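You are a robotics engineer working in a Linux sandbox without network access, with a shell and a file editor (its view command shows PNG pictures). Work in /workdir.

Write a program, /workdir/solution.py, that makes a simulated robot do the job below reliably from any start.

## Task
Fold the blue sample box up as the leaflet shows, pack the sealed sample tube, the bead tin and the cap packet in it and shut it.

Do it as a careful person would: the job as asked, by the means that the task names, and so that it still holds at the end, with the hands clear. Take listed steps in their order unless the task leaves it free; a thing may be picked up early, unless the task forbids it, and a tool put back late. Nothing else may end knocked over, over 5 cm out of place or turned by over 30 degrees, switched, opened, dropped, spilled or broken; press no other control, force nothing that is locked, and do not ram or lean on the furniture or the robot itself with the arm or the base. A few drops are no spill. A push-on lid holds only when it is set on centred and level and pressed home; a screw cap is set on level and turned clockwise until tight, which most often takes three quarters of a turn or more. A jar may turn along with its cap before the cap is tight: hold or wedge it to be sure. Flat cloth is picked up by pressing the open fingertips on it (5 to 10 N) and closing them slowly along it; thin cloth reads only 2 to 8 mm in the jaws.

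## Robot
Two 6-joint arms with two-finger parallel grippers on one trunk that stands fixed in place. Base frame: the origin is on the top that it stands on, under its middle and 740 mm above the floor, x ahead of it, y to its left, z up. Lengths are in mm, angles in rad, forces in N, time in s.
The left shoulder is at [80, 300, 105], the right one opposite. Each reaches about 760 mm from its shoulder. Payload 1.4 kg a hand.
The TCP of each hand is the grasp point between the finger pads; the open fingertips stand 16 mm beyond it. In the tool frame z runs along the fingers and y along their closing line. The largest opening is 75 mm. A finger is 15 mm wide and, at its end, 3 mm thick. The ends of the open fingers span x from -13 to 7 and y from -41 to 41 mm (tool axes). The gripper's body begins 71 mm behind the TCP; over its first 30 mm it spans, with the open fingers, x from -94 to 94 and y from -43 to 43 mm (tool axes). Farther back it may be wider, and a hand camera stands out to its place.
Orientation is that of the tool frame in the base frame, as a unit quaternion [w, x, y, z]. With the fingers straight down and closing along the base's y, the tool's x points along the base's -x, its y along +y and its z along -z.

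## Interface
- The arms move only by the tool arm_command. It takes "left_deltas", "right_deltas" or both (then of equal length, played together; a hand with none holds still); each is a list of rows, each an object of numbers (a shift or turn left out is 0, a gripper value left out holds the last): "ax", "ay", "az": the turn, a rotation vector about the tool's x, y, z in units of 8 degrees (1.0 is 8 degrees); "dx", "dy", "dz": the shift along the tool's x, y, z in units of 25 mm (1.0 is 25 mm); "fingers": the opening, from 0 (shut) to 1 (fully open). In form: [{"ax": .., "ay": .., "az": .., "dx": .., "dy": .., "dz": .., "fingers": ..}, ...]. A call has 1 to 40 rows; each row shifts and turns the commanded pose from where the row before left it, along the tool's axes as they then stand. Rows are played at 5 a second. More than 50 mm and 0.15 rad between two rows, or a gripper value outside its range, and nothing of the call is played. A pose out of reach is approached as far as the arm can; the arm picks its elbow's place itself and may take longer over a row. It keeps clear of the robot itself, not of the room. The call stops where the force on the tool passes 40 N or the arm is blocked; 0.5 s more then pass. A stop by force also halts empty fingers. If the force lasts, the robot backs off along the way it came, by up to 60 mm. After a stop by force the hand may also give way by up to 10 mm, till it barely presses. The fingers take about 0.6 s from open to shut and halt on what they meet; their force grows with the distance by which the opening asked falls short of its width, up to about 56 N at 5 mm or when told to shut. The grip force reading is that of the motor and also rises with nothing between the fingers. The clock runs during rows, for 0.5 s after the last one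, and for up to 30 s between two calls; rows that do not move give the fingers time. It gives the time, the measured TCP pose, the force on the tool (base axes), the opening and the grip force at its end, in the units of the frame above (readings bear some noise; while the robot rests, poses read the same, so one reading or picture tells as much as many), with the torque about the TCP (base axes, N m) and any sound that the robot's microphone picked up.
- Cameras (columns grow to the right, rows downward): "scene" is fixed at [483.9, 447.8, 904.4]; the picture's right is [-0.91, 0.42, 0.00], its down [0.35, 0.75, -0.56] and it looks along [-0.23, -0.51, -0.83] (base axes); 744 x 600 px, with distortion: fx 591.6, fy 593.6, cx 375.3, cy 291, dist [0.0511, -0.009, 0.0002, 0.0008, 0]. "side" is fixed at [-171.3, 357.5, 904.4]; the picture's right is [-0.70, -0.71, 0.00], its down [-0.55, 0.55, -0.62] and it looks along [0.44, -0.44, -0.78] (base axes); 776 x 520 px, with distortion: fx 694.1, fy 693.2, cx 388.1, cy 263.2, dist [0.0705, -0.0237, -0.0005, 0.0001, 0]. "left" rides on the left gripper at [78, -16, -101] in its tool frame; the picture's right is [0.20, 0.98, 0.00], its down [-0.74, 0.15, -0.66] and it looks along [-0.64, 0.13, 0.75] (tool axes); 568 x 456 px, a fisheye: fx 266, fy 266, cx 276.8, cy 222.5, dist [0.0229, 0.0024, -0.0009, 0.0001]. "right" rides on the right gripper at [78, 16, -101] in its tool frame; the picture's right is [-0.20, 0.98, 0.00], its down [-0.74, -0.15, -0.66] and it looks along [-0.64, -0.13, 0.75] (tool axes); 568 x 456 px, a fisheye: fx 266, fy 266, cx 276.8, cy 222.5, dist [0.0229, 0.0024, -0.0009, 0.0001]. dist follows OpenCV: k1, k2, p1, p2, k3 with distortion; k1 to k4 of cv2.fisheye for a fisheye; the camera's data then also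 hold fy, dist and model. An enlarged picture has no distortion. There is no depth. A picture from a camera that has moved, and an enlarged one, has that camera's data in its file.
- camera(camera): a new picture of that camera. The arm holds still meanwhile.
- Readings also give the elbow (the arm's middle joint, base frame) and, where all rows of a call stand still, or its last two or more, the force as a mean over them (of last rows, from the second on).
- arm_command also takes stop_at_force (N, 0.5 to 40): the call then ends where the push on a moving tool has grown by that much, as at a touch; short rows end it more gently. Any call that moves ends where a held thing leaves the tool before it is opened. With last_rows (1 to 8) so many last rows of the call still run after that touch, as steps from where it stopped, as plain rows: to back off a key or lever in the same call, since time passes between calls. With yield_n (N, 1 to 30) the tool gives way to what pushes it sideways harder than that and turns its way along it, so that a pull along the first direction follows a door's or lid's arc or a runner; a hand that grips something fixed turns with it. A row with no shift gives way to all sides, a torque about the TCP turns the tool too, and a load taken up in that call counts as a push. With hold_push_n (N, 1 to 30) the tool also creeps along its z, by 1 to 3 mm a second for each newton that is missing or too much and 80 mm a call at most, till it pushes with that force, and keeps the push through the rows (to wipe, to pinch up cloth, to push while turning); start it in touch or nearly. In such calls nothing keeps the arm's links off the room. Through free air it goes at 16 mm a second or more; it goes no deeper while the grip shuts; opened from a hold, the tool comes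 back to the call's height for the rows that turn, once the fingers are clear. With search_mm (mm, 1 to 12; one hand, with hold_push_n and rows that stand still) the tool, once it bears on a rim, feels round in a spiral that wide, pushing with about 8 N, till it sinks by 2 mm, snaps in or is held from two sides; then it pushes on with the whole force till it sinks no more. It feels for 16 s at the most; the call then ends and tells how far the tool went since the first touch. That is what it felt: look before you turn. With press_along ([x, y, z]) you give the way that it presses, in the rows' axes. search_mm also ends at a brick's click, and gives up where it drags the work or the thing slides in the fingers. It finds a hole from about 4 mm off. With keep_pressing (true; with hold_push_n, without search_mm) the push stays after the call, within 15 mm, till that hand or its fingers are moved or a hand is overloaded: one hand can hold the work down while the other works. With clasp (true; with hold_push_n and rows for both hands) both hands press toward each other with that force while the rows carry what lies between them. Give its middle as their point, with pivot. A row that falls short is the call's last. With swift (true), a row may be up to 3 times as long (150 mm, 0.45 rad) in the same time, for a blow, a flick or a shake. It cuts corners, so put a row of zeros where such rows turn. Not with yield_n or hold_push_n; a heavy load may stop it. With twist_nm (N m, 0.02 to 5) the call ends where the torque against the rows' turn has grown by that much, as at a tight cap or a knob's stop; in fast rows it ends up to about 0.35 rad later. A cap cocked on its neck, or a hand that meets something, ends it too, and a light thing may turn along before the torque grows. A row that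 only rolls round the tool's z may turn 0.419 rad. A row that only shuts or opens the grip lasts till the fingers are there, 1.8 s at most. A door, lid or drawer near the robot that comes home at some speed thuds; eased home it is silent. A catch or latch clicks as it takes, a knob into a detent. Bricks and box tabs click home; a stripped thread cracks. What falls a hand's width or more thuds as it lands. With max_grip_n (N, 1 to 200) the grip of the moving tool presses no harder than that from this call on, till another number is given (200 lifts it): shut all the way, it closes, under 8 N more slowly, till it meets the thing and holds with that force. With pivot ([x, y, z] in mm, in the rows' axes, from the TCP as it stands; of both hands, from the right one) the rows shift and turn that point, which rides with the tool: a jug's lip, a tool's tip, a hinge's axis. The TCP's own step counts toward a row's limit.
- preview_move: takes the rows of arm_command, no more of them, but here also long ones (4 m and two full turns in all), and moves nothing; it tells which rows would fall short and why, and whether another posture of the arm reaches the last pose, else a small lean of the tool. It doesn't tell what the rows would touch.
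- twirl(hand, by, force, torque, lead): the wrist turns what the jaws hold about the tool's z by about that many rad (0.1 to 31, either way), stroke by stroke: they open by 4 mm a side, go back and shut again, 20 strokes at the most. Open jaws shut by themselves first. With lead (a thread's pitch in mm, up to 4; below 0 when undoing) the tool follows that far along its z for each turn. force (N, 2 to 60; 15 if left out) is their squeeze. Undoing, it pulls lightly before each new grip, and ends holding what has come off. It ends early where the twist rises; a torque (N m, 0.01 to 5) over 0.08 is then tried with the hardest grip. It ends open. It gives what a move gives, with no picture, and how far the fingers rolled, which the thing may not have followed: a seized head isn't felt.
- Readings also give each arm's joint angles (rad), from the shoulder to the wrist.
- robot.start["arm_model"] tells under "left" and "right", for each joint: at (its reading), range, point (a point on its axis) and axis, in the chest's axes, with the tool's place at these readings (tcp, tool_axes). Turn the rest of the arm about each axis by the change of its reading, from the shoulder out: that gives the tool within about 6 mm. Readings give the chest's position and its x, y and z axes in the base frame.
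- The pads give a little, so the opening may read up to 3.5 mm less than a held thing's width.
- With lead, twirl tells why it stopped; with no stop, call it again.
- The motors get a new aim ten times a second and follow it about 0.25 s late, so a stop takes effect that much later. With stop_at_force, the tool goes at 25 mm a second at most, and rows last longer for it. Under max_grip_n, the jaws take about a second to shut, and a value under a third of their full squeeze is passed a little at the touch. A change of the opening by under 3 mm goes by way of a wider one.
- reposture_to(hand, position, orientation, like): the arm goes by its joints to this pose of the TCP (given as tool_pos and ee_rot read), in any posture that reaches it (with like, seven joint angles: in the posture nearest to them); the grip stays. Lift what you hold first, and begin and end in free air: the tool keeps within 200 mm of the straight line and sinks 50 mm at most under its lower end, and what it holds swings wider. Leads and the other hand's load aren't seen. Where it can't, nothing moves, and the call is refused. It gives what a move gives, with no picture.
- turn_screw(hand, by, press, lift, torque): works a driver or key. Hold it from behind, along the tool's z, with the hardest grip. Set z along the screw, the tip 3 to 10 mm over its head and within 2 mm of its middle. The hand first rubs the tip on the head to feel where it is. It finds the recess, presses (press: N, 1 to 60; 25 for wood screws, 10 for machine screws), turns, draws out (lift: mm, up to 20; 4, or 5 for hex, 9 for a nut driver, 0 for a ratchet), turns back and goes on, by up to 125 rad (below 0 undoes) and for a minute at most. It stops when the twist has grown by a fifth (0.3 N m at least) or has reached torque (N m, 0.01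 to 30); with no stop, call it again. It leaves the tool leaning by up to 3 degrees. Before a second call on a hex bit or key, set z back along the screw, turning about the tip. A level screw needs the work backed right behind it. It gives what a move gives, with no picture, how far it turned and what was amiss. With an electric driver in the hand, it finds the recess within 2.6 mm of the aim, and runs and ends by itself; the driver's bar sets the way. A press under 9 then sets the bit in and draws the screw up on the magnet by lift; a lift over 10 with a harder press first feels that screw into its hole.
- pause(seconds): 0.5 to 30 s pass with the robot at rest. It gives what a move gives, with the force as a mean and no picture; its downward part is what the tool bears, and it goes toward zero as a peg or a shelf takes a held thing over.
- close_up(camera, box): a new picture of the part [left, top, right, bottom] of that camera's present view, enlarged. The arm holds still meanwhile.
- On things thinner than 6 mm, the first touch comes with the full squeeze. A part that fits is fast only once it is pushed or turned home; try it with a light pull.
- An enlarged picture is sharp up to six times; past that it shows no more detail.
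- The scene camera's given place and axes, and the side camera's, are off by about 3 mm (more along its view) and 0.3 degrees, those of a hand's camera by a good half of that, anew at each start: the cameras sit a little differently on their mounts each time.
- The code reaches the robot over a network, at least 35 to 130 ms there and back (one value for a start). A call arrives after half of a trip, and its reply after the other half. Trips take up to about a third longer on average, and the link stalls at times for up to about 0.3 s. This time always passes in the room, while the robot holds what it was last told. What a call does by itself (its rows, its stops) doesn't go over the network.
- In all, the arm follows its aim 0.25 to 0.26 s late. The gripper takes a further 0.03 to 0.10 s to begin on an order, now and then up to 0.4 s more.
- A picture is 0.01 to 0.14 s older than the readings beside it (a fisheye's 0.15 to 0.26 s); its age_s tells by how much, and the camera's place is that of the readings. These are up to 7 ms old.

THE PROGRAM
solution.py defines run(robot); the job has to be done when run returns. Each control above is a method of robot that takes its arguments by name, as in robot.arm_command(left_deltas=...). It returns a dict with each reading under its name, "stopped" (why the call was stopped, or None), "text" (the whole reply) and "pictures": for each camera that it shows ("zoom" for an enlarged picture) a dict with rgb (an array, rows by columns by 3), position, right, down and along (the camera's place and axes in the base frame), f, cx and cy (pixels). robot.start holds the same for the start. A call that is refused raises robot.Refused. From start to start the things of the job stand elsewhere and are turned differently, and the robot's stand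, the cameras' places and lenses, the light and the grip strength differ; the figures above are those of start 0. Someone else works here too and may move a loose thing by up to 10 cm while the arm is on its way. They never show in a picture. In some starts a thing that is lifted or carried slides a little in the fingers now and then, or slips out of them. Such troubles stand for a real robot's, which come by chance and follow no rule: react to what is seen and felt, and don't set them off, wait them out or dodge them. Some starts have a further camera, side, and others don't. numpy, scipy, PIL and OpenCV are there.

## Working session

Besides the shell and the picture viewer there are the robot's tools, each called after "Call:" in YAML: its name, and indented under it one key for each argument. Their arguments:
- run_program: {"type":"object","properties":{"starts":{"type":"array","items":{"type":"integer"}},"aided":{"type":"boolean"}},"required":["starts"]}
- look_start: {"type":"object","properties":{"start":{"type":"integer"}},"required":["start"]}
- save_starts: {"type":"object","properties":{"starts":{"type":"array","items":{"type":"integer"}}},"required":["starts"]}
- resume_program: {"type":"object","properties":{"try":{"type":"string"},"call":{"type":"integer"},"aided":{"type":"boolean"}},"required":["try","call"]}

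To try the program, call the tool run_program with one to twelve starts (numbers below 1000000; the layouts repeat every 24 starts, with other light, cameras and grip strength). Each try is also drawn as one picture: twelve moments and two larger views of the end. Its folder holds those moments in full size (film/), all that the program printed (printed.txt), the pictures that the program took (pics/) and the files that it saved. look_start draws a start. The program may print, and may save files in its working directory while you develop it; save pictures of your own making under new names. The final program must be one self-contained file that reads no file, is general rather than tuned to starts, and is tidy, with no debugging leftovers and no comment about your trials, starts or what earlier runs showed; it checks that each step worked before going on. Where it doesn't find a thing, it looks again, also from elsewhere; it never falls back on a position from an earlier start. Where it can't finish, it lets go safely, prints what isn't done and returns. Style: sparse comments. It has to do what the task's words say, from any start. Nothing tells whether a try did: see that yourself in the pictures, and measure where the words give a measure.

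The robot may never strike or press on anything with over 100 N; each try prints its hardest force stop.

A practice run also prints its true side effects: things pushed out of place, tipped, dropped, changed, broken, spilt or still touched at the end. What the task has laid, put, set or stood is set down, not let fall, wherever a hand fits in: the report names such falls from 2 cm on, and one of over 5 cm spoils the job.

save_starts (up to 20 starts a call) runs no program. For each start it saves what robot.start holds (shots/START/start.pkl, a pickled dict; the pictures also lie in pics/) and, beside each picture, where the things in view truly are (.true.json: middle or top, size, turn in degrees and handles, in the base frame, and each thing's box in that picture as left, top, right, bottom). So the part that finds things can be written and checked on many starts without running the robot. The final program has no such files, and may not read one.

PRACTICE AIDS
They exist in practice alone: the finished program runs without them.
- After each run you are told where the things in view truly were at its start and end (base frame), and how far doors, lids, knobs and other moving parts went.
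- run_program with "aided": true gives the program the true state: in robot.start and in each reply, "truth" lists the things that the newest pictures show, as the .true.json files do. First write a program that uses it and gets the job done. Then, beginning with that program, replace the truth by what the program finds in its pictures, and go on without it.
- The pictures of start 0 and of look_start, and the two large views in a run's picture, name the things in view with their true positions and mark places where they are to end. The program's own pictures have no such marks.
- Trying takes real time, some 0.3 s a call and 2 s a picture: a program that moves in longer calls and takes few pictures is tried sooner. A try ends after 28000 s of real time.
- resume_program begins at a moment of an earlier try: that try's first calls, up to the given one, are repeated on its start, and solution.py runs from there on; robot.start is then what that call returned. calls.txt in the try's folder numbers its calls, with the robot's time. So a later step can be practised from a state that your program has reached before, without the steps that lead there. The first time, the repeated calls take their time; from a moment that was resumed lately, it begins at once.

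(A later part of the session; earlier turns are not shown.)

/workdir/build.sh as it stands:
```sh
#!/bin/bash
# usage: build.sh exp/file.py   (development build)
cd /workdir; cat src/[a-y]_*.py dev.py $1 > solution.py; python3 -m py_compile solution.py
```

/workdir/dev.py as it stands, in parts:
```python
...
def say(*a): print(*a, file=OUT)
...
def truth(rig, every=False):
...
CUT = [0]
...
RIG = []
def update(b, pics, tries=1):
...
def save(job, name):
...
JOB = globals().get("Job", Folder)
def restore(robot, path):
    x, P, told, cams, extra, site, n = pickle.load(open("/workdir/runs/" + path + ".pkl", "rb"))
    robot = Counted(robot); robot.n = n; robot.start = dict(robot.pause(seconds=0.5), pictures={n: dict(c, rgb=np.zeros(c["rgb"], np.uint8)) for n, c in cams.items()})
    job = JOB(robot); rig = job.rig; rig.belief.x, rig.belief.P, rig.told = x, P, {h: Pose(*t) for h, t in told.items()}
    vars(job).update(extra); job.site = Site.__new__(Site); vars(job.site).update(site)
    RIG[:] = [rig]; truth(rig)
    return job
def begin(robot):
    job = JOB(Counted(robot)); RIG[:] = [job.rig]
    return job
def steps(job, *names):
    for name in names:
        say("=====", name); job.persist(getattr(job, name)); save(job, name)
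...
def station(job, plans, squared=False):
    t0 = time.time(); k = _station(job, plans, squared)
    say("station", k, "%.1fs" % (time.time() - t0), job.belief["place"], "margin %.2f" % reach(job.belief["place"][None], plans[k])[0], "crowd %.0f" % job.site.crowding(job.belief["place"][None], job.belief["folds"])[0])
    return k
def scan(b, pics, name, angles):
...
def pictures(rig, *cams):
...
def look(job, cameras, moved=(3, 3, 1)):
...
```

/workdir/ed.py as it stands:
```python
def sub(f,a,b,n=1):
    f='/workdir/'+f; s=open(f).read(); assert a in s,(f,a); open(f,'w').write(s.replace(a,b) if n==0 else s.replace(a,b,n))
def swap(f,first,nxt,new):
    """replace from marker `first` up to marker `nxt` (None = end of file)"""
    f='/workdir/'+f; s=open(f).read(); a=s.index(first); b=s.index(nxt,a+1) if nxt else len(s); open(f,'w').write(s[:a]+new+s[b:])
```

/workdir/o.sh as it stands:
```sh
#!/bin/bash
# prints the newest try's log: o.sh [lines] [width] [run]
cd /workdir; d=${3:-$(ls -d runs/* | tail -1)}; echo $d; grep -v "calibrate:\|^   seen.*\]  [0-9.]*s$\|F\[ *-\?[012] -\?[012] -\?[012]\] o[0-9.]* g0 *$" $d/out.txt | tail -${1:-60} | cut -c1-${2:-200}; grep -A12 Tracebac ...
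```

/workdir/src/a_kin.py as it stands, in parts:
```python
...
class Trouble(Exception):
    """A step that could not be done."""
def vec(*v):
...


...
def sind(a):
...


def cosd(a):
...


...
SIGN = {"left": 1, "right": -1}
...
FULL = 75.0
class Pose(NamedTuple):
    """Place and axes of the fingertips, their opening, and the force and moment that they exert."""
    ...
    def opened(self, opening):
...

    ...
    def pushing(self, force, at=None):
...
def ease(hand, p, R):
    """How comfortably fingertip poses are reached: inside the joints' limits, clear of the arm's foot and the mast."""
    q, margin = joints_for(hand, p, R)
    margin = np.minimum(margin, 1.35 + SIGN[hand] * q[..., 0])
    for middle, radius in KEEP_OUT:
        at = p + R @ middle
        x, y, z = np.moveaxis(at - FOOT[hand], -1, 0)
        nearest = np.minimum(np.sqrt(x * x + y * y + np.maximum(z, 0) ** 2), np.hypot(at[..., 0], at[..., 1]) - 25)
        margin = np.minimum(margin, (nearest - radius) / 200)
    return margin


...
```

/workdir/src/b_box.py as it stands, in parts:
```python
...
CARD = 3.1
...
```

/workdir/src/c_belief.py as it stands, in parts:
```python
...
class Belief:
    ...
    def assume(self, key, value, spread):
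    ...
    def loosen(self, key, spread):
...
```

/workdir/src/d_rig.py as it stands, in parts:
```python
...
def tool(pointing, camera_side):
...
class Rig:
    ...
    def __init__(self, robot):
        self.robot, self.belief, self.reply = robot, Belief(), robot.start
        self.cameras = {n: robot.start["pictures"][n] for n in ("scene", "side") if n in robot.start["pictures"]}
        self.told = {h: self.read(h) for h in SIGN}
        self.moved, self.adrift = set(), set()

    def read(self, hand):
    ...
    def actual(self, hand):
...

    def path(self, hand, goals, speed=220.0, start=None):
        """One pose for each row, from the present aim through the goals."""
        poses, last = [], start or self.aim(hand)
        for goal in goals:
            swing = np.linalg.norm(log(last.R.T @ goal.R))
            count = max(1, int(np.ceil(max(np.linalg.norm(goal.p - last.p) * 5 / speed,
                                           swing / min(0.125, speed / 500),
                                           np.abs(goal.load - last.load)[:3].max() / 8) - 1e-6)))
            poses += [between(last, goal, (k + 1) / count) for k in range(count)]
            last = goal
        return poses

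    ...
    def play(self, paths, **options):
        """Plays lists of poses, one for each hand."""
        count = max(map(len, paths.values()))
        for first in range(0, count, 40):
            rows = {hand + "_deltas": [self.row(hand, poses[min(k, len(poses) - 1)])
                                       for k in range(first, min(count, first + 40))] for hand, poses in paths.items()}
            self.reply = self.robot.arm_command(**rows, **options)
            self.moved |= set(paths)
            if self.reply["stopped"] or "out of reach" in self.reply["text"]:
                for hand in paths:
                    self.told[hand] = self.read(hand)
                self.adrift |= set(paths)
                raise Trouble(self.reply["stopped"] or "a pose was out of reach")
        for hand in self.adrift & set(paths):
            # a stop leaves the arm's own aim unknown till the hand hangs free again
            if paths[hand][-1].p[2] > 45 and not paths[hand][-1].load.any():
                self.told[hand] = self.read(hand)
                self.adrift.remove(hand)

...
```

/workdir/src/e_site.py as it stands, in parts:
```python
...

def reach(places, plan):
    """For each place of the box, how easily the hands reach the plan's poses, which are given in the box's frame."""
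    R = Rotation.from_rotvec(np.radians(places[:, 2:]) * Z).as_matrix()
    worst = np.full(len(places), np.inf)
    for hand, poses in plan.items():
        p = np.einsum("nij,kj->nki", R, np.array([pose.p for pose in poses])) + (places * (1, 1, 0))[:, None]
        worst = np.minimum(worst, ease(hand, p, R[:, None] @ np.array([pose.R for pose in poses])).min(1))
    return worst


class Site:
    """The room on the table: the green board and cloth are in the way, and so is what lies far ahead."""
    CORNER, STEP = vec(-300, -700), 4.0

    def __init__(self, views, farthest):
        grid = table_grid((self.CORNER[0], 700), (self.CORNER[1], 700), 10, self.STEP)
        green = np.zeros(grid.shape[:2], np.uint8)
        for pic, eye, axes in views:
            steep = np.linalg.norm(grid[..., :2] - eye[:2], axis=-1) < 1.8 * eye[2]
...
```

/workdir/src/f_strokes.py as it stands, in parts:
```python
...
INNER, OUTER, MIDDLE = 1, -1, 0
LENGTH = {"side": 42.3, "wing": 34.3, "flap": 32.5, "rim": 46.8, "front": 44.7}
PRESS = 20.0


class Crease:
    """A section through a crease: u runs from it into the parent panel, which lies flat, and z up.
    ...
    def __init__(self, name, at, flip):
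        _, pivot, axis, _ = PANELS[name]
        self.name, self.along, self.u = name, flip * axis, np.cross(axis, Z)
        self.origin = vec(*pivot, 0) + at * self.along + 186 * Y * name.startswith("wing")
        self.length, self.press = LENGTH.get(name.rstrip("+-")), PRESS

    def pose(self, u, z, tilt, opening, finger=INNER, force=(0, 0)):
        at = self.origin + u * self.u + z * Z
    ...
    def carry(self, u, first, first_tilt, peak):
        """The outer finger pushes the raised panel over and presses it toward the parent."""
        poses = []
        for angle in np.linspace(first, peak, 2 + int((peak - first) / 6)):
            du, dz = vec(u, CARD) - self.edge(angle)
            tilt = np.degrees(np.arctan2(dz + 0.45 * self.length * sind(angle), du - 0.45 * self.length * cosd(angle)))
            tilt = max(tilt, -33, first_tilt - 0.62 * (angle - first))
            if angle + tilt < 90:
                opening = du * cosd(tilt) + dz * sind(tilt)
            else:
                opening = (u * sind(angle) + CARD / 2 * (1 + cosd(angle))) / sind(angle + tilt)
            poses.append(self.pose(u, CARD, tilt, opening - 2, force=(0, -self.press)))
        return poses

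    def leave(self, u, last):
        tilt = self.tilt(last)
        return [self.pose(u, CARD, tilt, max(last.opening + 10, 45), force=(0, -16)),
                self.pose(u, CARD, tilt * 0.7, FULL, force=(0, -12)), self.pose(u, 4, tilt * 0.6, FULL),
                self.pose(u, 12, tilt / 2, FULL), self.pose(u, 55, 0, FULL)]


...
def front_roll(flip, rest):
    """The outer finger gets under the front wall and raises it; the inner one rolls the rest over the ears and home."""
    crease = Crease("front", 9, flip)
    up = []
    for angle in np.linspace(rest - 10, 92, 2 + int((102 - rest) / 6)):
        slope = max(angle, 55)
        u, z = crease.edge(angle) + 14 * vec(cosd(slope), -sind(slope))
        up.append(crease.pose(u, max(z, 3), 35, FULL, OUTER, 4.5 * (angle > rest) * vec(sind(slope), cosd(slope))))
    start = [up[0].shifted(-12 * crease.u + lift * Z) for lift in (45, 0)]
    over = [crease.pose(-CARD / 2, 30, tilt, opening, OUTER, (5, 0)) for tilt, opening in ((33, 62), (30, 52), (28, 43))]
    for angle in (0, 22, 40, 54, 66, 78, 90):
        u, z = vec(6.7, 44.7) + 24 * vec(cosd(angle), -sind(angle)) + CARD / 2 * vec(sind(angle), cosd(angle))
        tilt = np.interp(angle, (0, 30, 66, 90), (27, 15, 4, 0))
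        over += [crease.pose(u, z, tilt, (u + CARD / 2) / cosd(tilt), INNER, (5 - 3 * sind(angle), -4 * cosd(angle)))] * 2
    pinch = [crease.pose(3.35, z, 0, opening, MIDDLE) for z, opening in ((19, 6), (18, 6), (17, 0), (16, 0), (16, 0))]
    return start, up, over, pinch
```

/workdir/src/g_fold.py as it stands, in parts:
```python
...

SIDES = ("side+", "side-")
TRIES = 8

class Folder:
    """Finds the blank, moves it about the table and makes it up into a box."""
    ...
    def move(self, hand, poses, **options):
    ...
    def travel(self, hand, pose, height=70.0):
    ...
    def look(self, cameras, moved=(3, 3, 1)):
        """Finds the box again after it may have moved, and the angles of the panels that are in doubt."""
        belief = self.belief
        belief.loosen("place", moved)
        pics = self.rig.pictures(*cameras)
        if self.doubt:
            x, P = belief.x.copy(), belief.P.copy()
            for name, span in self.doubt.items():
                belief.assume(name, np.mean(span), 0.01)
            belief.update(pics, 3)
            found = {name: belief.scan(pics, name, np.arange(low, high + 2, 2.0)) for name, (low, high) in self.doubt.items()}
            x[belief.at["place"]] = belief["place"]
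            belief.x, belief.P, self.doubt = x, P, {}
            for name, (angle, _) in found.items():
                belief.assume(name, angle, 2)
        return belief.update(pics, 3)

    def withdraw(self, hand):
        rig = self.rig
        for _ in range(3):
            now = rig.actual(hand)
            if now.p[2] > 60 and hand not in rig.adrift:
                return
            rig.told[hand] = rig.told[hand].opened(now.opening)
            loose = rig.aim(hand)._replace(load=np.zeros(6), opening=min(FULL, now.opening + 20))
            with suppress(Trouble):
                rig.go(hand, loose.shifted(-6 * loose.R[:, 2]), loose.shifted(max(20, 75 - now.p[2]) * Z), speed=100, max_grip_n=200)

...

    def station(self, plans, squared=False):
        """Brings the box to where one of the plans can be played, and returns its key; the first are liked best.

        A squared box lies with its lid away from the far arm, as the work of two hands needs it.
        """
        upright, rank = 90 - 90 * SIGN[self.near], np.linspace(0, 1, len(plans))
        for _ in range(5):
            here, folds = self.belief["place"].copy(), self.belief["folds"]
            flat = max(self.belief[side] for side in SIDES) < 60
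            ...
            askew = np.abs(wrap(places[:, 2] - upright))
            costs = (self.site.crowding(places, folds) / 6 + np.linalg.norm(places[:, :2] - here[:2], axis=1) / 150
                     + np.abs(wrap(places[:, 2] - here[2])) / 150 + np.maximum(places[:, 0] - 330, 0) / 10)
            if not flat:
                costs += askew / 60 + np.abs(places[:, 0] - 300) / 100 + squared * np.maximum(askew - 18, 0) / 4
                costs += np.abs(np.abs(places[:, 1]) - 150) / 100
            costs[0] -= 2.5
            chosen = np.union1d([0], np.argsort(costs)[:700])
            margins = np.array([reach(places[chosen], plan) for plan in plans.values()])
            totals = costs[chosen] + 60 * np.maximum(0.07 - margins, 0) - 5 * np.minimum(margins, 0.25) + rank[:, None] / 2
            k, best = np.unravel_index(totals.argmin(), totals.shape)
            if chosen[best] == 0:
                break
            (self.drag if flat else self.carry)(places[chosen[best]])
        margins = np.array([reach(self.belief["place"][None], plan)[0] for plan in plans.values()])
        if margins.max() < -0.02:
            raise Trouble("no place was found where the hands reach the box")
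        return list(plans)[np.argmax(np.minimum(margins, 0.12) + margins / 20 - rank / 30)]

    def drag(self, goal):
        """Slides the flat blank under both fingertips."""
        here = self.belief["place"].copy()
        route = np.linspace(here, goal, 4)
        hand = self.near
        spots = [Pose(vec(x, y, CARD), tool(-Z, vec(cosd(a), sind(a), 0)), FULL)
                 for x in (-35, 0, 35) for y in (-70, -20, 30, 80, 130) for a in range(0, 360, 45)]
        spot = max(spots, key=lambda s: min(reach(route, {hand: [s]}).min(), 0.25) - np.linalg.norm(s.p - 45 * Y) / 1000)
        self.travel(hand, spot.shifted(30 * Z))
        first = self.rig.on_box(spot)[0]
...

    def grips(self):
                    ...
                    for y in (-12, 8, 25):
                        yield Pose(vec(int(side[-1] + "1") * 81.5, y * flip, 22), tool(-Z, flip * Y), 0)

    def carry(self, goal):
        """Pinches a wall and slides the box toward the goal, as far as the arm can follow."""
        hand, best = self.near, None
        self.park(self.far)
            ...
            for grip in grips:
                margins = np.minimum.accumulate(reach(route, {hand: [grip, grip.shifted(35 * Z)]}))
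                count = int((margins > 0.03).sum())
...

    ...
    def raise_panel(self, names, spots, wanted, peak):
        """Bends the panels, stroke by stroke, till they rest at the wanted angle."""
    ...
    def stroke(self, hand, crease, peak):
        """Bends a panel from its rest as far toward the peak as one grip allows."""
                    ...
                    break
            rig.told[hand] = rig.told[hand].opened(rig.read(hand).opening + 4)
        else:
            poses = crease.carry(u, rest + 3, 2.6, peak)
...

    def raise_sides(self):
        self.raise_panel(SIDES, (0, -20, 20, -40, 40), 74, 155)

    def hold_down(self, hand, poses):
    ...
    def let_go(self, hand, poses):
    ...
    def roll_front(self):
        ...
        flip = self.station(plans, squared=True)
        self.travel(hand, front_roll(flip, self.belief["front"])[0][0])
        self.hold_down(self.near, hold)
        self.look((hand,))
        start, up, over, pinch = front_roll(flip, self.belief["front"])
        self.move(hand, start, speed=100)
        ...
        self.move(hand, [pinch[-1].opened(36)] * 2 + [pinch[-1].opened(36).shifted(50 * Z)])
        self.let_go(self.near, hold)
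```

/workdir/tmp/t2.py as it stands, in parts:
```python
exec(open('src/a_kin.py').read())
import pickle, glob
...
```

```bash
cd /workdir; cat > tmp/e1.py <<'E'
import sys; sys.path.insert(0,'/workdir')
from ed import *
f='src/f_strokes.py'
sub(f,'''    over = [crease.pose(-CARD / 2, 30, tilt, opening, OUTER, (5, 0)) for tilt, opening in ((33, 62), (30, 52), (28, 43))]
''','''    over = [crease.pose(-CARD / 2, 32, tilt, opening, OUTER, (7, 0))
            for tilt, opening in ((42, FULL), (49, FULL), (50, 62), (49, 52), (44, 44), (36, 39))]
''')
sub(f,'(5 - 3 * sind(angle), -4 * cosd(angle))','(7 - 4 * sind(angle), -5 * cosd(angle))')
f='src/g_fold.py'
sub(f,'''        self.travel(hand, front_roll(flip, self.belief["front"])[0][0])
        self.hold_down(self.near, hold)
''','''        self.hold_down(self.near, hold)
        self.travel(hand, front_roll(flip, self.belief["front"])[0][0], 90)
''')
swap(f,'        belief.loosen("place", moved)','    def withdraw','''        pics = self.rig.pictures(*cameras)
        for name, span in self.doubt.items():
            belief.assume(name, np.mean(span), 0.01)
        x, P = belief.x.copy(), belief.P.copy()
        for spread, tries in ((moved, 2), ((12, 12, 4), 6), ((30, 30, 10), 12)):
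            belief.loosen("place", spread)
            if (seen := belief.update(pics, tries))["floor"] is not None and sum(seen.values())[1]:
                break
        else:
            raise Trouble("the box is not to be seen")
        if self.doubt:
            found = {name: belief.scan(pics, name, np.arange(low, high + 2, 2.0)) for name, (low, high) in self.doubt.items()}
            x[belief.at["place"]] = belief["place"]
            belief.x, belief.P, self.doubt = x, P, {}
            belief.loosen("place", moved)
            for name, (angle, _) in found.items():
                belief.assume(name, angle, 2)
            seen = belief.update(pics, 3)
        return seen

''')
sub(f,'''            if (seen := belief.update(pics, tries))["floor"] is not None and sum(seen.values())[1]:
''','''            seen = belief.update(pics, tries)
            if sum(seen.values())[1]:
''')
f='dev.py'
sub(f,'def restore(robot, path):','def restore(robot, path, call=None, place=None, **angles):')
sub(f,'''    RIG[:] = [rig]; truth(rig)
''','''    RIG[:] = [rig]; truth(rig)
    if call:
        robot.n = call + 1; rig.told = {h: rig.read(h) for h in SIGN}; rig.moved = set(SIGN)
    if place: rig.belief.assume("place", place, [5, 5, 2])
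    for k, v in angles.items(): rig.belief.assume(k.replace("P", "+").replace("M", "-"), v, 1.5)
''')
E
python3 tmp/e1.py; cat > exp/r1.py <<'E'
TRIES = 6
def run(robot):
    job = restore(robot, "040_start1/crease_front", 181, (281.6, 153, 0), front=18, rim=80, inner=4, hindP=80, hindM=80, foreP=76, sideP=78)
    CUT[0] = 4
    job.roll_front(); save(job, "roll_front")
    job.rig.pictures("scene", "left", "right")
E
./build.sh exp/r1.py; sed -n '176,184p' runs/040_start1/calls.txt | cut -c1-100
```

```text
176 347.0 s camera
177 349.8 s arm_command
178 350.8 s arm_command
179 355.6 s arm_command
180 355.8 s camera
181 355.9 s close_up
182 360.7 s arm_command
183 363.1 s arm_command
184 363.2 s camera
```

Call:
resume_program:
  try: "040_start1"
  call: 181
  aided: true

```text
start 1: the program ran to its end; ended at 389 s after 25 calls; force stops 0; side effects: none; picture: runs/041_start1/film.png
truly, at the start (base frame, mm): blue sample box middle [244.0, 209.0, 2.0], turned 14.0 degrees; sealed sample tube middle [257.0, -151.0, 21.0], turned -170.0 degrees; blue sample box inside top [244.0, 210.0, 3.0], turned 14.0 degrees; bead tin middle [281.0, -49.0, 18.0], turned -170.0 degrees; cap packet middle [199.0, -65.0, 18.0], turned -166.0 degrees; blue sample box right back ear middle [322.0, 322.0, 2.0], turned to 0.0 degrees (shut 90.0, open 0.0); blue sample box right side middle [344.0, 234.0, 2.0], turned to 0.0 degrees (shut 90.0, open 0.0); blue sample box right lid wing middle [290.0, 405.0, 2.0], turned to 0.0 degrees (shut 90.0, open 0.0); blue sample box right front ear middle [367.0, 144.0, 2.0], turned to -0.0 degrees (shut 90.0, open 0.0); blue sample box back wall middle [222.0, 297.0, 2.0], turned to -0.0 degrees (shut 90.0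, open 0.0); blue sample box lid middle [201.0, 380.0, 2.0], turned to 0.0 degrees (shut 90.0, open 0.0); blue sample box front wall middle [267.0, 121.0, 2.0], turned to -0.0 degrees (shut 90.0, open 0.0); blue sample box wall top middle [273.0, 97.0, 2.0], turned to -0.0 degrees (shut 90.0, open 0.0); box leaflet middle [577.0, 93.0, 133.0], turned -88.0 degrees; sample board middle [248.0, -101.0, 7.0], turned -170.0 degrees; blue sample box inner wall middle [279.0, 73.0, 2.0], turned to 0.0 degrees (shut 90.0, open 0.0)
truly, at the end (base frame, mm): blue sample box middle [284.0, 157.0, 2.0], turned 0.0 degrees; sealed sample tube middle [257.0, -151.0, 21.0], turned -170.0 degrees; blue sample box inside top [284.0, 159.0, 3.0], turned 0.0 degrees; bead tin middle [281.0, -49.0, 18.0], turned -170.0 degrees; cap packet middle [199.0, -65.0, 18.0], turned -166.0 degrees; blue sample box inner wall middle [284.0, 83.0, 55.0], turned to 5.2 degrees (shut 90.0, open 0.0); blue sample box wall top middle [284.0, 64.0, 38.0], turned to 80.6 degrees (shut 90.0, open 0.0); blue sample box front wall middle [284.0, 75.0, 19.0], turned to 52.7 degrees (shut 90.0, open 0.0); blue sample box back wall middle [284.0, 248.0, 2.0], turned to 0.2 degrees (shut 90.0, open 0.0); blue sample box left front ear middle [224.0, 88.0, 28.0], turned to 82.8 degrees (shut 90.0, open 0.0); blue sample box right back ear middle [346.0, 227.0, 27.0], turned to 79.6 degrees (shut 90.0, open 0.0); blue sample box left back ear middle [222.0, 227.0, 27.0], turned to 80.5 degrees (shut 90.0, open 0.0); blue sample box right front ear middle [343.0, 86.0, 28.0], turned to 78.5 degrees (shut 90.0, open 0.0); blue sample box left side middle [198.0, 157.0, 23.0], turned to 78.5 degrees (shut 90.0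, open 0.0); blue sample box right side middle [370.0, 157.0, 23.0], turned to 78.2 degrees (shut 90.0, open 0.0); blue sample box lid middle [284.0, 333.0, 2.0], turned to -0.2 degrees (shut 90.0, open 0.0)
truly, parts that move: blue sample box right back ear turns from 90 (shut) to 0 (open) degrees: 0 at the start, 0 to 80.6 on the way, 79.6 at the end; blue sample box right side turns from 90 (shut) to 0 (open) degrees: 0 at the start, 0 to 91.8 on the way, 78.2 at the end; blue sample box right lid wing turns from 90 (shut) to 0 (open) degrees: 0 at the start, 0 to 0.3 on the way, 0.3 at the end; blue sample box right front ear turns from 90 (shut) to 0 (open) degrees: -0 at the start, -0 to 123.7 on the way, 78.5 at the end; blue sample box back wall turns from 90 (shut) to 0 (open) degrees: -0 at the start, -0.5 to 0.3 on the way, 0.2 at the end; blue sample box lid turns from 90 (shut) to 0 (open) degrees: 0 at the start, -0.2 to 0.2 on the way, -0.2 at the end; blue sample box front wall turns from 90 (shut) to 0 (open) degrees: -0 at the start, -0 to 93.8 on the way, 52.7 at the end; blue sample box wall top turns from 90 (shut) to 0 (open) degrees: -0 at the start, -0 to 140 on the way, 80.6 at the end
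```

```bash
cd /workdir; ./o.sh 70 190
```

```text
runs/041_start1
station 1 0.1s [281.6 153.    0. ] margin 0.06 crowd 0
362.2 #186 hold_down:1162 |l [-7.9 34.8 0.6] d[-7.9 4.8 -5.9] r[ 1.7 1.8 -0. ] F[-2 0 23] o35.4 g0 box 284 156 0 z1 t0  
369.3 #190 roll_front:1211 |r [ -8. -64. 34.8] d[1. 8.7 9.3] r[ 2.4 0.1 -0. ] F[0 0 1] o74.1 g1 front=33  
370.7 #191 roll_front:1211 |r [ -7.8 -56.3 48.9] d[1.2 7.2 7.3] r[ 2. -0.1 -0.1] F[ 0 -3 -2] o74.1 g2 front=53 side+=77  
372.2 #192 roll_front:1211 |r [ -7.9 -51.3 52.6] d[ 1.1 -0.1 1.6] r[-0.1 -0. -0.1] F[ 0 -4 -4] o74.4 g3 rim=78 front=63 fore+=81  
373.6 #193 roll_front:1211 |r [ -8.4 -41. 54.4] d[ 0.6 -2.2 0.7] r[-0.7 -0.2 -0.3] F[ 0 -6 1] o74.4 g2 rim=67 front=83 fore-=99 fore+=101  
375.0 #194 roll_front:1211 |r [ -7.8 -43. 61.6] d[1.2 2.9 1.3] r[ 0. -0.3 -0.1] F[ 0 -4 -1] o74.4 g2 rim=62 front=92 fore-=110 fore+=111  
376.4 #195 roll_front:1211 |r [ -8.9 -50.1 50.6] d[0.1 4.6 5.2] r[ 1.2 0.2 -0.1] F[ 1 -4 2] o42.1 g2 box 284 157 0 z1 t0 rim=61 front=94 fore-=112 fore+=112  
377.9 #196 roll_front:1211 |r [-10.5 -50.6 44.2] d[-1.5 3.8 6.2] r[1.5 0.8 0. ] F[ 2 -12 13] o36.1 g0 rim=64 inner=12 fore-=116 fore+=116 side-=80 side+=80  
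379.4 #197 roll_front:1211 |r [-11. -51.1 42.6] d[-2. 5.7 15.1] r[2.9 1.2 0.1] F[ 3 -13 27] o31.7 g19 rim=62 inner=20  
380.8 #198 roll_front:1211 |r [-12.4 -54.6 40.9] d[-3.4 6.3 18.1] r[ 3.1 1.4 -0.2] F[ 2 -8 28] o20.3 g3 rim=71 inner=10 fore-=120 fore+=120 side-=83 side+=83  
382.3 #199 roll_front:1211 |r [-12.1 -52.9 41.3] d[-3.1 12.7 20.6] r[ 4.7 1.4 -0.4] F[ 3 -4 27] o9.9 g5 rim=79 inner=2 fore+=122 side-=84 side+=84  
383.7 #200 roll_front:1211 |r [-12.3 -55.6 36.8] d[-3.3 10. 19.8] r[ 3.9 1.1 -0.5] F[ 2 -2 28] o0.0 g36 rim=93 inner=-2 front=92 fore-=123 side-=92 side+=92  
384.7 #201 roll_front:1211 |r [-12.4 -55.6 36.6] d[-3.4 10. 20.6] r[ 3.9 1.1 -0.5] F[ 2 -1 28] o0.0 g36  
386.7 #202 roll_front:1212 |r [-10.6 -65.5 66. ] d[-1.6 0.2 0. ] r[ 0.3 0.7 -0.1] F[1 2 0] o35.9 g0 inner=5 rim=81 front=53 fore-=83 fore+=78 side-=78 side+=78  
388.6 #203 let_go:1165 |l [-0.7 61. 51.9] d[-0.7 -0.6 0.3] r[ 0.2 -0.1 -0. ] F[ 1 0 -1] o35.6 g0 box 284 157 0 z2 t0  
SAVED roll_front call 203 box 284 157 0 z2 t0 inner=5 rim=81 front=53 fore-=83 hind+=80 hind-=80 fore+=78 side-=78 side+=78 
17:53:04
```

```bash
cd /workdir; grep -E "side.=(13[5-9]|1[4-7][0-9])" runs/0[0-3]*/out.txt | sed -E 's/runs\///; s/\/out.txt:/ /' | cut -c1-175 | tail -32
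```

```text
031_start9 84.1 #44 stroke:1092 |r [-49.3 42.4 2.3] d[ 0.7 2.4 -5.6] r[ 0.5 0.2 -0.4] F[-3 -1 16] o22.3 g5 side-=138 hind-=-6 fore-=-6  ['stops so far: 1, the hardest at 43 N'
031_start9 99.3 #51 stroke:1092 |r [-50.5 41.7 2.5] d[-2.8 1.7 -5. ] r[ 0.5 0.8 -0.3] F[-3 0 18] o25.7 g5 box 258 -198 -176 z2 t0 side-=138 hind-=-7 fore-=-7  ['stops so far: 
031_start9 113.9 #58 stroke:1092 |r [-48.2 43.3 2.3] d[-0.6 3.3 -5.3] r[ 1.3 0.1 -0.5] F[ 0 0 20] o25.7 g5 box 256 -199 -176 z2 t0 side-=142 hind-=-16 fore-=-16  ['stops so fa
031_start9 142.2 #72 stroke:1092 |r [-52. 40.5 2. ] d[-4.3 0.5 -5.5] r[ 0.6 1.2 -0.3] F[-3 -1 16] o25.7 g5 box 258 -199 -176 z2 t0 side-=139 hind-=-9 fore-=-9  ['stops so far:
032_start1 76.0 #43 stroke:1091 |l [55. 1.1 6.9] d[ 4.8 1.1 -2.1] r[ 0.3 -1.6 0.7] F[-2 -2 20] o25.5 g3 box 247 211 14 z2 t0 side+=136 fore+=-2 hind+=-2  
032_start1 143.6 #79 stroke:1091 |l [-57.4 -38.1 6.9] d[-6.6 1.9 -2.1] r[0.3 2.4 0.1] F[-4 1 12] o25.0 g2 box 271 227 19 z2 t0 side-=135  
037_start9 77.3 #42 stroke:1109 |r [-55.2 42.3 4.5] d[-3.1 2.3 -4.1] r[-0.1 1. -0.5] F[-3 -1 13] o20.9 g2 box 258 -197 -177 z2 t0 side-=135  
037_start9 133.4 #71 stroke:1109 |r [ 59.7 -38.1 7.3] d[ 7.9 1.9 -1.3] r[ 0.2 -2.6 0.3] F[-1 -1 16] o22.1 g4 box 262 -202 -178 z2 t0 side+=137 fore+=-4 hind+=-4  
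039_start1 89.9 #49 stroke:1118 |l [56.5 -0.4 7.1] d[ 6.1 -0.4 -0.4] r[ 0.1 -1.7 0.3] F[ 2 0 14] o20.3 g4 box 226 212 12 z2 t0 side+=135 hind+=-2 fore+=-2  
039_start1 154.6 #83 stroke:1118 |l [-60.7 0.9 6.3] d[-9.1 0.9 -1.2] r[-0.3 2.9 -0.1] F[ 1 -2 17] o19.0 g4 box 305 198 1 z2 t0 side-=136 hind-=-2 fore-=-2  
```

```bash
cd /workdir; cat > tmp/e1.py <<'E'
import sys; sys.path.insert(0,'/workdir')
from ed import *
f='src/f_strokes.py'
sub(f,'''            poses.append(self.pose(u, CARD, tilt, opening - 2, force=(0, -self.press)))
''','''            more = np.clip((angle - 95) / 45, 0, 1) * self.heave
            poses.append(self.pose(u, CARD, tilt, opening - 2, force=more - (0, self.press)))
''')
sub(f,'''        self.length, self.press = LENGTH.get(name.rstrip("+-")), PRESS
''','''        self.length, self.press = LENGTH.get(name.rstrip("+-")), PRESS
        self.heave = vec(6, -8)
''')
E
python3 tmp/e1.py; cat > exp/r1.py <<'E'
TRIES = 6
def run(robot):
    job = restore(robot, "039_start1/survey", 46, (224.5, 212, 12), sideP=48.5)
    crease = Crease("side+", 0, -1)
    job.look(("left",))
    for heave, peak in (((6, -8), 155), ((9, -10), 162), ((12, -10), 170)):
        crease.heave = vec(*heave); say("heave", heave, peak)
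        CUT[0] = 5
        job.stroke("left", crease, peak)
        job.look(("left",))
E
./build.sh exp/r1.py
```

```text
(no output)
```

Call:
resume_program:
  try: "039_start1"
  call: 46
  aided: true

```text
start 1: the program crashed; ended at 98 s after 10 calls; force stops 3, the hardest at 40 N; side effects: sample box is still touched; sample box right side is still touched; picture: runs/042_start1/film.png
truly, at the start (base frame, mm): blue sample box middle [244.0, 209.0, 2.0], turned 14.0 degrees; sealed sample tube middle [257.0, -151.0, 21.0], turned -170.0 degrees; blue sample box inside top [244.0, 210.0, 3.0], turned 14.0 degrees; bead tin middle [281.0, -49.0, 18.0], turned -170.0 degrees; cap packet middle [199.0, -65.0, 18.0], turned -166.0 degrees; blue sample box right back ear middle [322.0, 322.0, 2.0], turned to 0.0 degrees (shut 90.0, open 0.0); blue sample box right side middle [344.0, 234.0, 2.0], turned to 0.0 degrees (shut 90.0, open 0.0); blue sample box right lid wing middle [290.0, 405.0, 2.0], turned to 0.0 degrees (shut 90.0, open 0.0); blue sample box right front ear middle [367.0, 144.0, 2.0], turned to -0.0 degrees (shut 90.0, open 0.0); blue sample box back wall middle [222.0, 297.0, 2.0], turned to -0.0 degrees (shut 90.0, open 0.0); blue sample box lid middle [201.0, 380.0, 2.0], turned to 0.0 degrees (shut 90.0, open 0.0); blue sample box front wall middle [267.0, 121.0, 2.0], turned to -0.0 degrees (shut 90.0, open 0.0); blue sample box wall top middle [273.0, 97.0, 2.0], turned to -0.0 degrees (shut 90.0, open 0.0); box leaflet middle [577.0, 93.0, 133.0], turned -88.0 degrees; sample board middle [248.0, -101.0, 7.0], turned -170.0 degrees; blue sample box inner wall middle [279.0, 73.0, 2.0], turned to 0.0 degrees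 (shut 90.0, open 0.0)
truly, at the end (base frame, mm): blue sample box middle [225.0, 212.0, 2.0], turned 12.0 degrees; sealed sample tube middle [257.0, -151.0, 21.0], turned -170.0 degrees; blue sample box inside top [225.0, 214.0, 3.0], turned 12.0 degrees; bead tin middle [281.0, -49.0, 18.0], turned -170.0 degrees; cap packet middle [199.0, -65.0, 18.0], turned -166.0 degrees; blue sample box right side middle [303.0, 228.0, 23.0], turned to 97.3 degrees (shut 90.0, open 0.0); blue sample box right back ear middle [286.0, 317.0, 23.0], turned to -5.5 degrees (shut 90.0, open 0.0); blue sample box right front ear middle [324.0, 138.0, 23.0], turned to -5.5 degrees (shut 90.0, open 0.0); blue sample box back wall middle [207.0, 301.0, 2.0], turned to 0.1 degrees (shut 90.0, open 0.0); blue sample box front wall middle [244.0, 123.0, 2.0], turned to 0.1 degrees (shut 90.0, open 0.0); blue sample box wall top middle [249.0, 99.0, 2.0], turned to -0.0 degrees (shut 90.0, open 0.0); blue sample box inner wall middle [254.0, 75.0, 2.0], turned to -0.0 degrees (shut 90.0, open 0.0); blue sample box left side middle [124.0, 191.0, 2.0], turned to 0.3 degrees (shut 90.0, open 0.0); blue sample box right lid wing middle [280.0, 406.0, 2.0], turned to 0.2 degrees (shut 90.0, open 0.0); blue sample box lid middle [190.0, 385.0, 2.0], turned to -0.1 degrees (shut 90.0, open 0.0); blue sample box left back ear middle [106.0, 279.0, 2.0], turned to 0.3 degrees (shut 90.0, open 0.0)
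truly, parts that move: blue sample box right back ear turns from 90 (shut) to 0 (open) degrees: 0 at the start, -22 to 0.3 on the way, -5.5 at the end; blue sample box right side turns from 90 (shut) to 0 (open) degrees: 0 at the start, 0 to 144 on the way, 97.3 at the end; blue sample box right lid wing turns from 90 (shut) to 0 (open) degrees: 0 at the start, 0 to 0.2 on the way, 0.2 at the end; blue sample box right front ear turns from 90 (shut) to 0 (open) degrees: -0 at the start, -22 to -0 on the way, -5.5 at the end; blue sample box back wall turns from 90 (shut) to 0 (open) degrees: -0 at the start, -0 to 0.2 on the way, 0.1 at the end; blue sample box lid turns from 90 (shut) to 0 (open) degrees: 0 at the start, -0.2 to 0 on the way, -0.1 at the end; blue sample box front wall turns from 90 (shut) to 0 (open) degrees: -0 at the start, -0 to 0.6 on the way, 0.1 at the end; blue sample box wall top turns from 90 (shut) to 0 (open) degrees: -0 at the start, -0 to -0 on the way, -0 at the end
Traceback (most recent call last):
  File "solution.py", line 1331, in run
    job.stroke("left", crease, peak)
    ~~~~~~~~~~^^^^^^^^^^^^^^^^^^^^^^
  File "solution.py", line 1155, in stroke
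    self.move(hand, crease.leave(u, poses[-1]), speed=120, max_grip_n=200)
    ~~~~~~~~~^^^^^^^^^^^^^^^^^^^^^^^^^^^^^^^^^^^^^^^^^^^^^^^^^^^^^^^^^^^^^
  File "solution.py", line 926, in move
    return self.rig.go(hand, *self.rig.on_box(*poses), **options)
           ~~~~~~~~~~~^^^^^^^^^^^^^^^^^^^^^^^^^^^^^^^^^^^^^^^^^^^
  File "solution.py", line 671, in go
    return self.play({hand: self.path(hand, goals, speed)}, **options)
           ~~~~~~~~~^^^^^^^^^^^^^^^^^^^^^^^^^^^^^^^^^^^^^^^^^^^^^^^^^^
  File "solution.py", line 1256, in play
    try: _play(rig, {h: p[first:first + k] or p[-1:] for h, p in paths.items()}, **o)
         ~~~~~^^^^^^^^^^^^^^^^^^^^^^^^^^^^^^^^^^^^^^^^^^^^^^^^^^^^^^^^^^^^^^^^^^^^^^^
  File "solution.py", line 663, in play
    raise Trouble(self.reply["stopped"] or "a pose was out of reach")
<run_path>.Trouble: stopped in row 2 (left hand): the force on the tool passed its limit at 40 N (the readings are from after the stop); the commanded pose is now the measured one
```

```bash
cd /workdir; ./o.sh 70 170
```

```text
runs/042_start1
heave (6, -8) 155
86.0 #50 stroke:1141 |l [80. -0.9 0.2] d[ 0.9 -0.9 -1.2] r[ 0. -0.1 -0.1] F[-7 -2 25] o74.1 g0  
88.2 #51 stroke:1152 |l [71.2 0.5 6.7] d[ 1.5 0.5 -2.2] r[ 0.3 -0.1 0.3] F[ 2 -2 23] o57.2 g1 box 230 212 12 z2 t0 side+=73  
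90.3 #52 stroke:1152 |l [60.9 1.3 10.6] d[-0.3 1.3 -3.6] r[ 0.2 0.3 -0.1] F[ 2 -1 20] o44.5 g0 side+=103  
91.9 #53 stroke:1152 |l [51.8 0.5 5.7] d[-1.7 0.5 -5.1] r[-0.2 0.5 -0.3] F[ 6 -1 23] o27.0 g0 side+=130  
93.3 #54 stroke:1152 |l [51.7 2. 3.3] d[ 1.3 2. -4.2] r[ 0.2 -0.8 0.7] F[ 3 -1 25] o21.3 g6 side+=142 hind+=-15 fore+=-15  
97.0 #55 wait side+=144 hind+=-22 fore+=-22  
97.9 #56 stroke:1155 |l [69. 0. 15.3] d[0. 0. 0.] r[0. 0. 0.] F[1 1 5] o38.7 g0 box 225 212 12 z2 t0 side+=97 hind+=-6 fore+=-6  ['stopped in row 2 (left hand): the force
  File "solution.py", line 1155, in stroke
    self.move(hand, crease.leave(u, poses[-1]), speed=120, max_grip_n=200)
    ~~~~~~~~~^^^^^^^^^^^^^^^^^^^^^^^^^^^^^^^^^^^^^^^^^^^^^^^^^^^^^^^^^^^^^
  File "solution.py", line 926, in move
    return self.rig.go(hand, *self.rig.on_box(*poses), **options)
18:00:29
```

```bash
cd /workdir; cat > tmp/e1.py <<'E'
import sys; sys.path.insert(0,'/workdir')
from ed import *
f='src/f_strokes.py'
sub(f,'''        self.heave = vec(6, -8)
''','')
sub(f,'''np.clip((angle - 95) / 45, 0, 1) * self.heave''','''np.clip((angle - 95) / 45, 0, 1) * vec(6, -8) * (1 if self.name in SIDES else 0.5)''')
sub(f,'PRESS = 20.0\n','PRESS = 20.0\nSIDES = ("side+", "side-")\nWINGS = ("wing+", "wing-")\n')
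swap(f,'        return [self.pose(u, CARD, tilt, max(last.opening','                self.pose(u, CARD, tilt * 0.7','''        return [last.pushing(-12 * Z), last.pushing(-10 * Z),
                self.pose(u, CARD, tilt, max(last.opening + 10, 45), force=(0, -9)),
''')
sub(f,'self.pose(u, CARD, tilt * 0.7, FULL, force=(0, -12))','self.pose(u, CARD, tilt * 0.7, FULL, force=(0, -9))')
sub(f,'''    over = [crease.pose(-CARD / 2, 32, tilt, opening, OUTER, (7, 0))
            for tilt, opening in ((42, FULL), (49, FULL), (50, 62), (49, 52), (44, 44), (36, 39))]
    for angle in (0, 22, 40, 54, 66, 78, 90):
        u, z = vec(6.7, 44.7) + 24 * vec''','''    over = [crease.pose(-CARD / 2, z, tilt, opening, OUTER, (5, 0))
            for z, tilt, opening in ((29, 42, FULL), (28, 48, FULL), (27, 48, 65), (27, 44, 57), (27, 36, 51))]
    for angle in (0, 22, 38, 50, 60, 70, 80, 90):
        u, z = vec(6.7, 44.7) + 31 * vec''')
sub(f,'(27, 15, 4, 0))','(25, 11, 2, 0))')
sub(f,'(7 - 4 * sind(angle), -5 * cosd(angle))','(5 - 3 * sind(angle), -5 * cosd(angle))')
sub(f,'((19, 6), (18, 6), (17, 0), (16, 0), (16, 0))','((13, 6), (13, 6), (12, 0), (11, 0), (11, 0))')
f='src/g_fold.py'
sub(f,'SIDES = ("side+", "side-")\n','')
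sub(f,'(0, -20, 20, -40, 40), 74, 155)','(0, -20, 20, -40, 40), 80.5, 156)')
sub(f,'''            rig.told[hand] = rig.told[hand].opened(rig.read(hand).opening + 4)
''','''            rig.told[hand] = rig.told[hand].opened(poses[-1].opening + 3)
''')
sub(f,'''        self.move(hand, crease.leave(u, poses[-1]), speed=120''','''        self.move(hand, crease.leave(u, poses[-1].opened(rig.told[hand].opening)), speed=120''')
sub(f,'''        self.let_go(self.near, hold)
''','''        self.let_go(self.near, hold)
        for name in ("front", "rim", "inner", "fore+", "fore-", *SIDES):
            self.belief.assume(name, 90, 0.7)

    def raise_wings(self):
        self.raise_panel(WINGS, (0, 10), 84, 160)
        self.raise_panel(["flap"], (0, -20, 20), 92, 175)
''')
sub(f,'''                        yield Pose(vec(int(side[-1] + "1") * 81.5, y * flip, 22), tool(-Z, flip * Y), 0)
''','''                        yield Pose(vec(int(side[-1] + "1") * 81.5, y * flip, 22), tool(-Z, flip * Y), 0)
        if self.belief["inner"] > 80:
            for flip in (1, -1):
                yield Pose(vec(10 * flip, -65.6, 22), tool(-Z, flip * X), 0)
''')
sub(f,'reach(places[chosen], plan)','self.reach(places[chosen], plan)')
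sub(f,'[reach(self.belief','[self.reach(self.belief')
sub(f,'min(reach(route','min(self.reach(route')
sub(f,'accumulate(reach(','accumulate(self.reach(')
sub(f,'''    def station(self''','''    def reach(self, places, plan):
        """For each place of the box, how easily the hands reach the plan's poses, which are given in the box's frame."""
        turns = Rotation.from_rotvec(np.radians(places[:, 2:]) * Z).as_matrix()
        worst = np.full(len(places), np.inf)
        for hand, poses in plan.items():
            p = np.einsum("nij,kj->nki", turns, np.array([pose.p for pose in poses])) + (places * (1, 1, 0))[:, None]
            worst = np.minimum(worst, self.rig.ease(hand, p, turns[:, None] @ np.array([pose.R for pose in poses])).min(1))
        return worst

    def station(self''')
swap('src/e_site.py','def reach(','class Site','')
f='src/d_rig.py'
sub(f,'self.moved, self.adrift = set(), set()','self.moved, self.adrift = set(), set()\n        self.barred = {h: [] for h in SIGN}')
sub(f,'''    def path(self''','''    def ease(self, hand, p, R):
        """As ease, but also shuns the poses where this arm has fallen short."""
        margin = ease(hand, p, R)
        for pose in self.barred[hand]:
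            apart = np.linalg.norm(p - pose.p, axis=-1) / 200 + np.linalg.norm(R - pose.R, axis=(-2, -1)) / 4
            margin = np.minimum(margin, apart - 0.12)
        return margin

    def path(self''')
sub(f,'''                    self.told[hand] = self.read(hand)
                self.adrift |=''','''                    self.told[hand] = self.read(hand)
                    if hand + " hand out of reach" in self.reply["text"]:
                        self.barred[hand].append(self.actual(hand))
                self.adrift |=''')
sub('src/a_kin.py','''np.minimum(np.sqrt(x * x + y * y + np.maximum(z, 0) ** 2), np.hypot''','''np.minimum(np.sqrt(x * x + y * y + np.maximum(z, 0) ** 2) - 20, np.hypot''')
sub('dev.py','"margin %.2f" % reach(','"margin %.2f" % job.reach(')
sub('dev.py','''def steps(job''','''_withdraw = Folder.withdraw
def withdraw(job, hand):
    say("NOTE withdraw", hand, sys.exc_info()[1] and str(sys.exc_info()[1])[:70]); _withdraw(job, hand)
Folder.withdraw = withdraw
def steps(job''')
E
python3 tmp/e1.py; cat > exp/f1.py <<'E'
TRIES = 7
def run(robot):
    job = begin(robot)
    steps(job, "survey", "raise_sides", "turn_ears", "crease_front")
    CUT[0] = 5
    job.roll_front(); save(job, "roll_front")
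    CUT[0] = 0
    if angle(job.rig, "front") > 80:
        steps(job, "raise_wings")
    job.rig.pictures("scene", "left", "right")
E
./build.sh exp/f1.py
```

```text
(no output)
```

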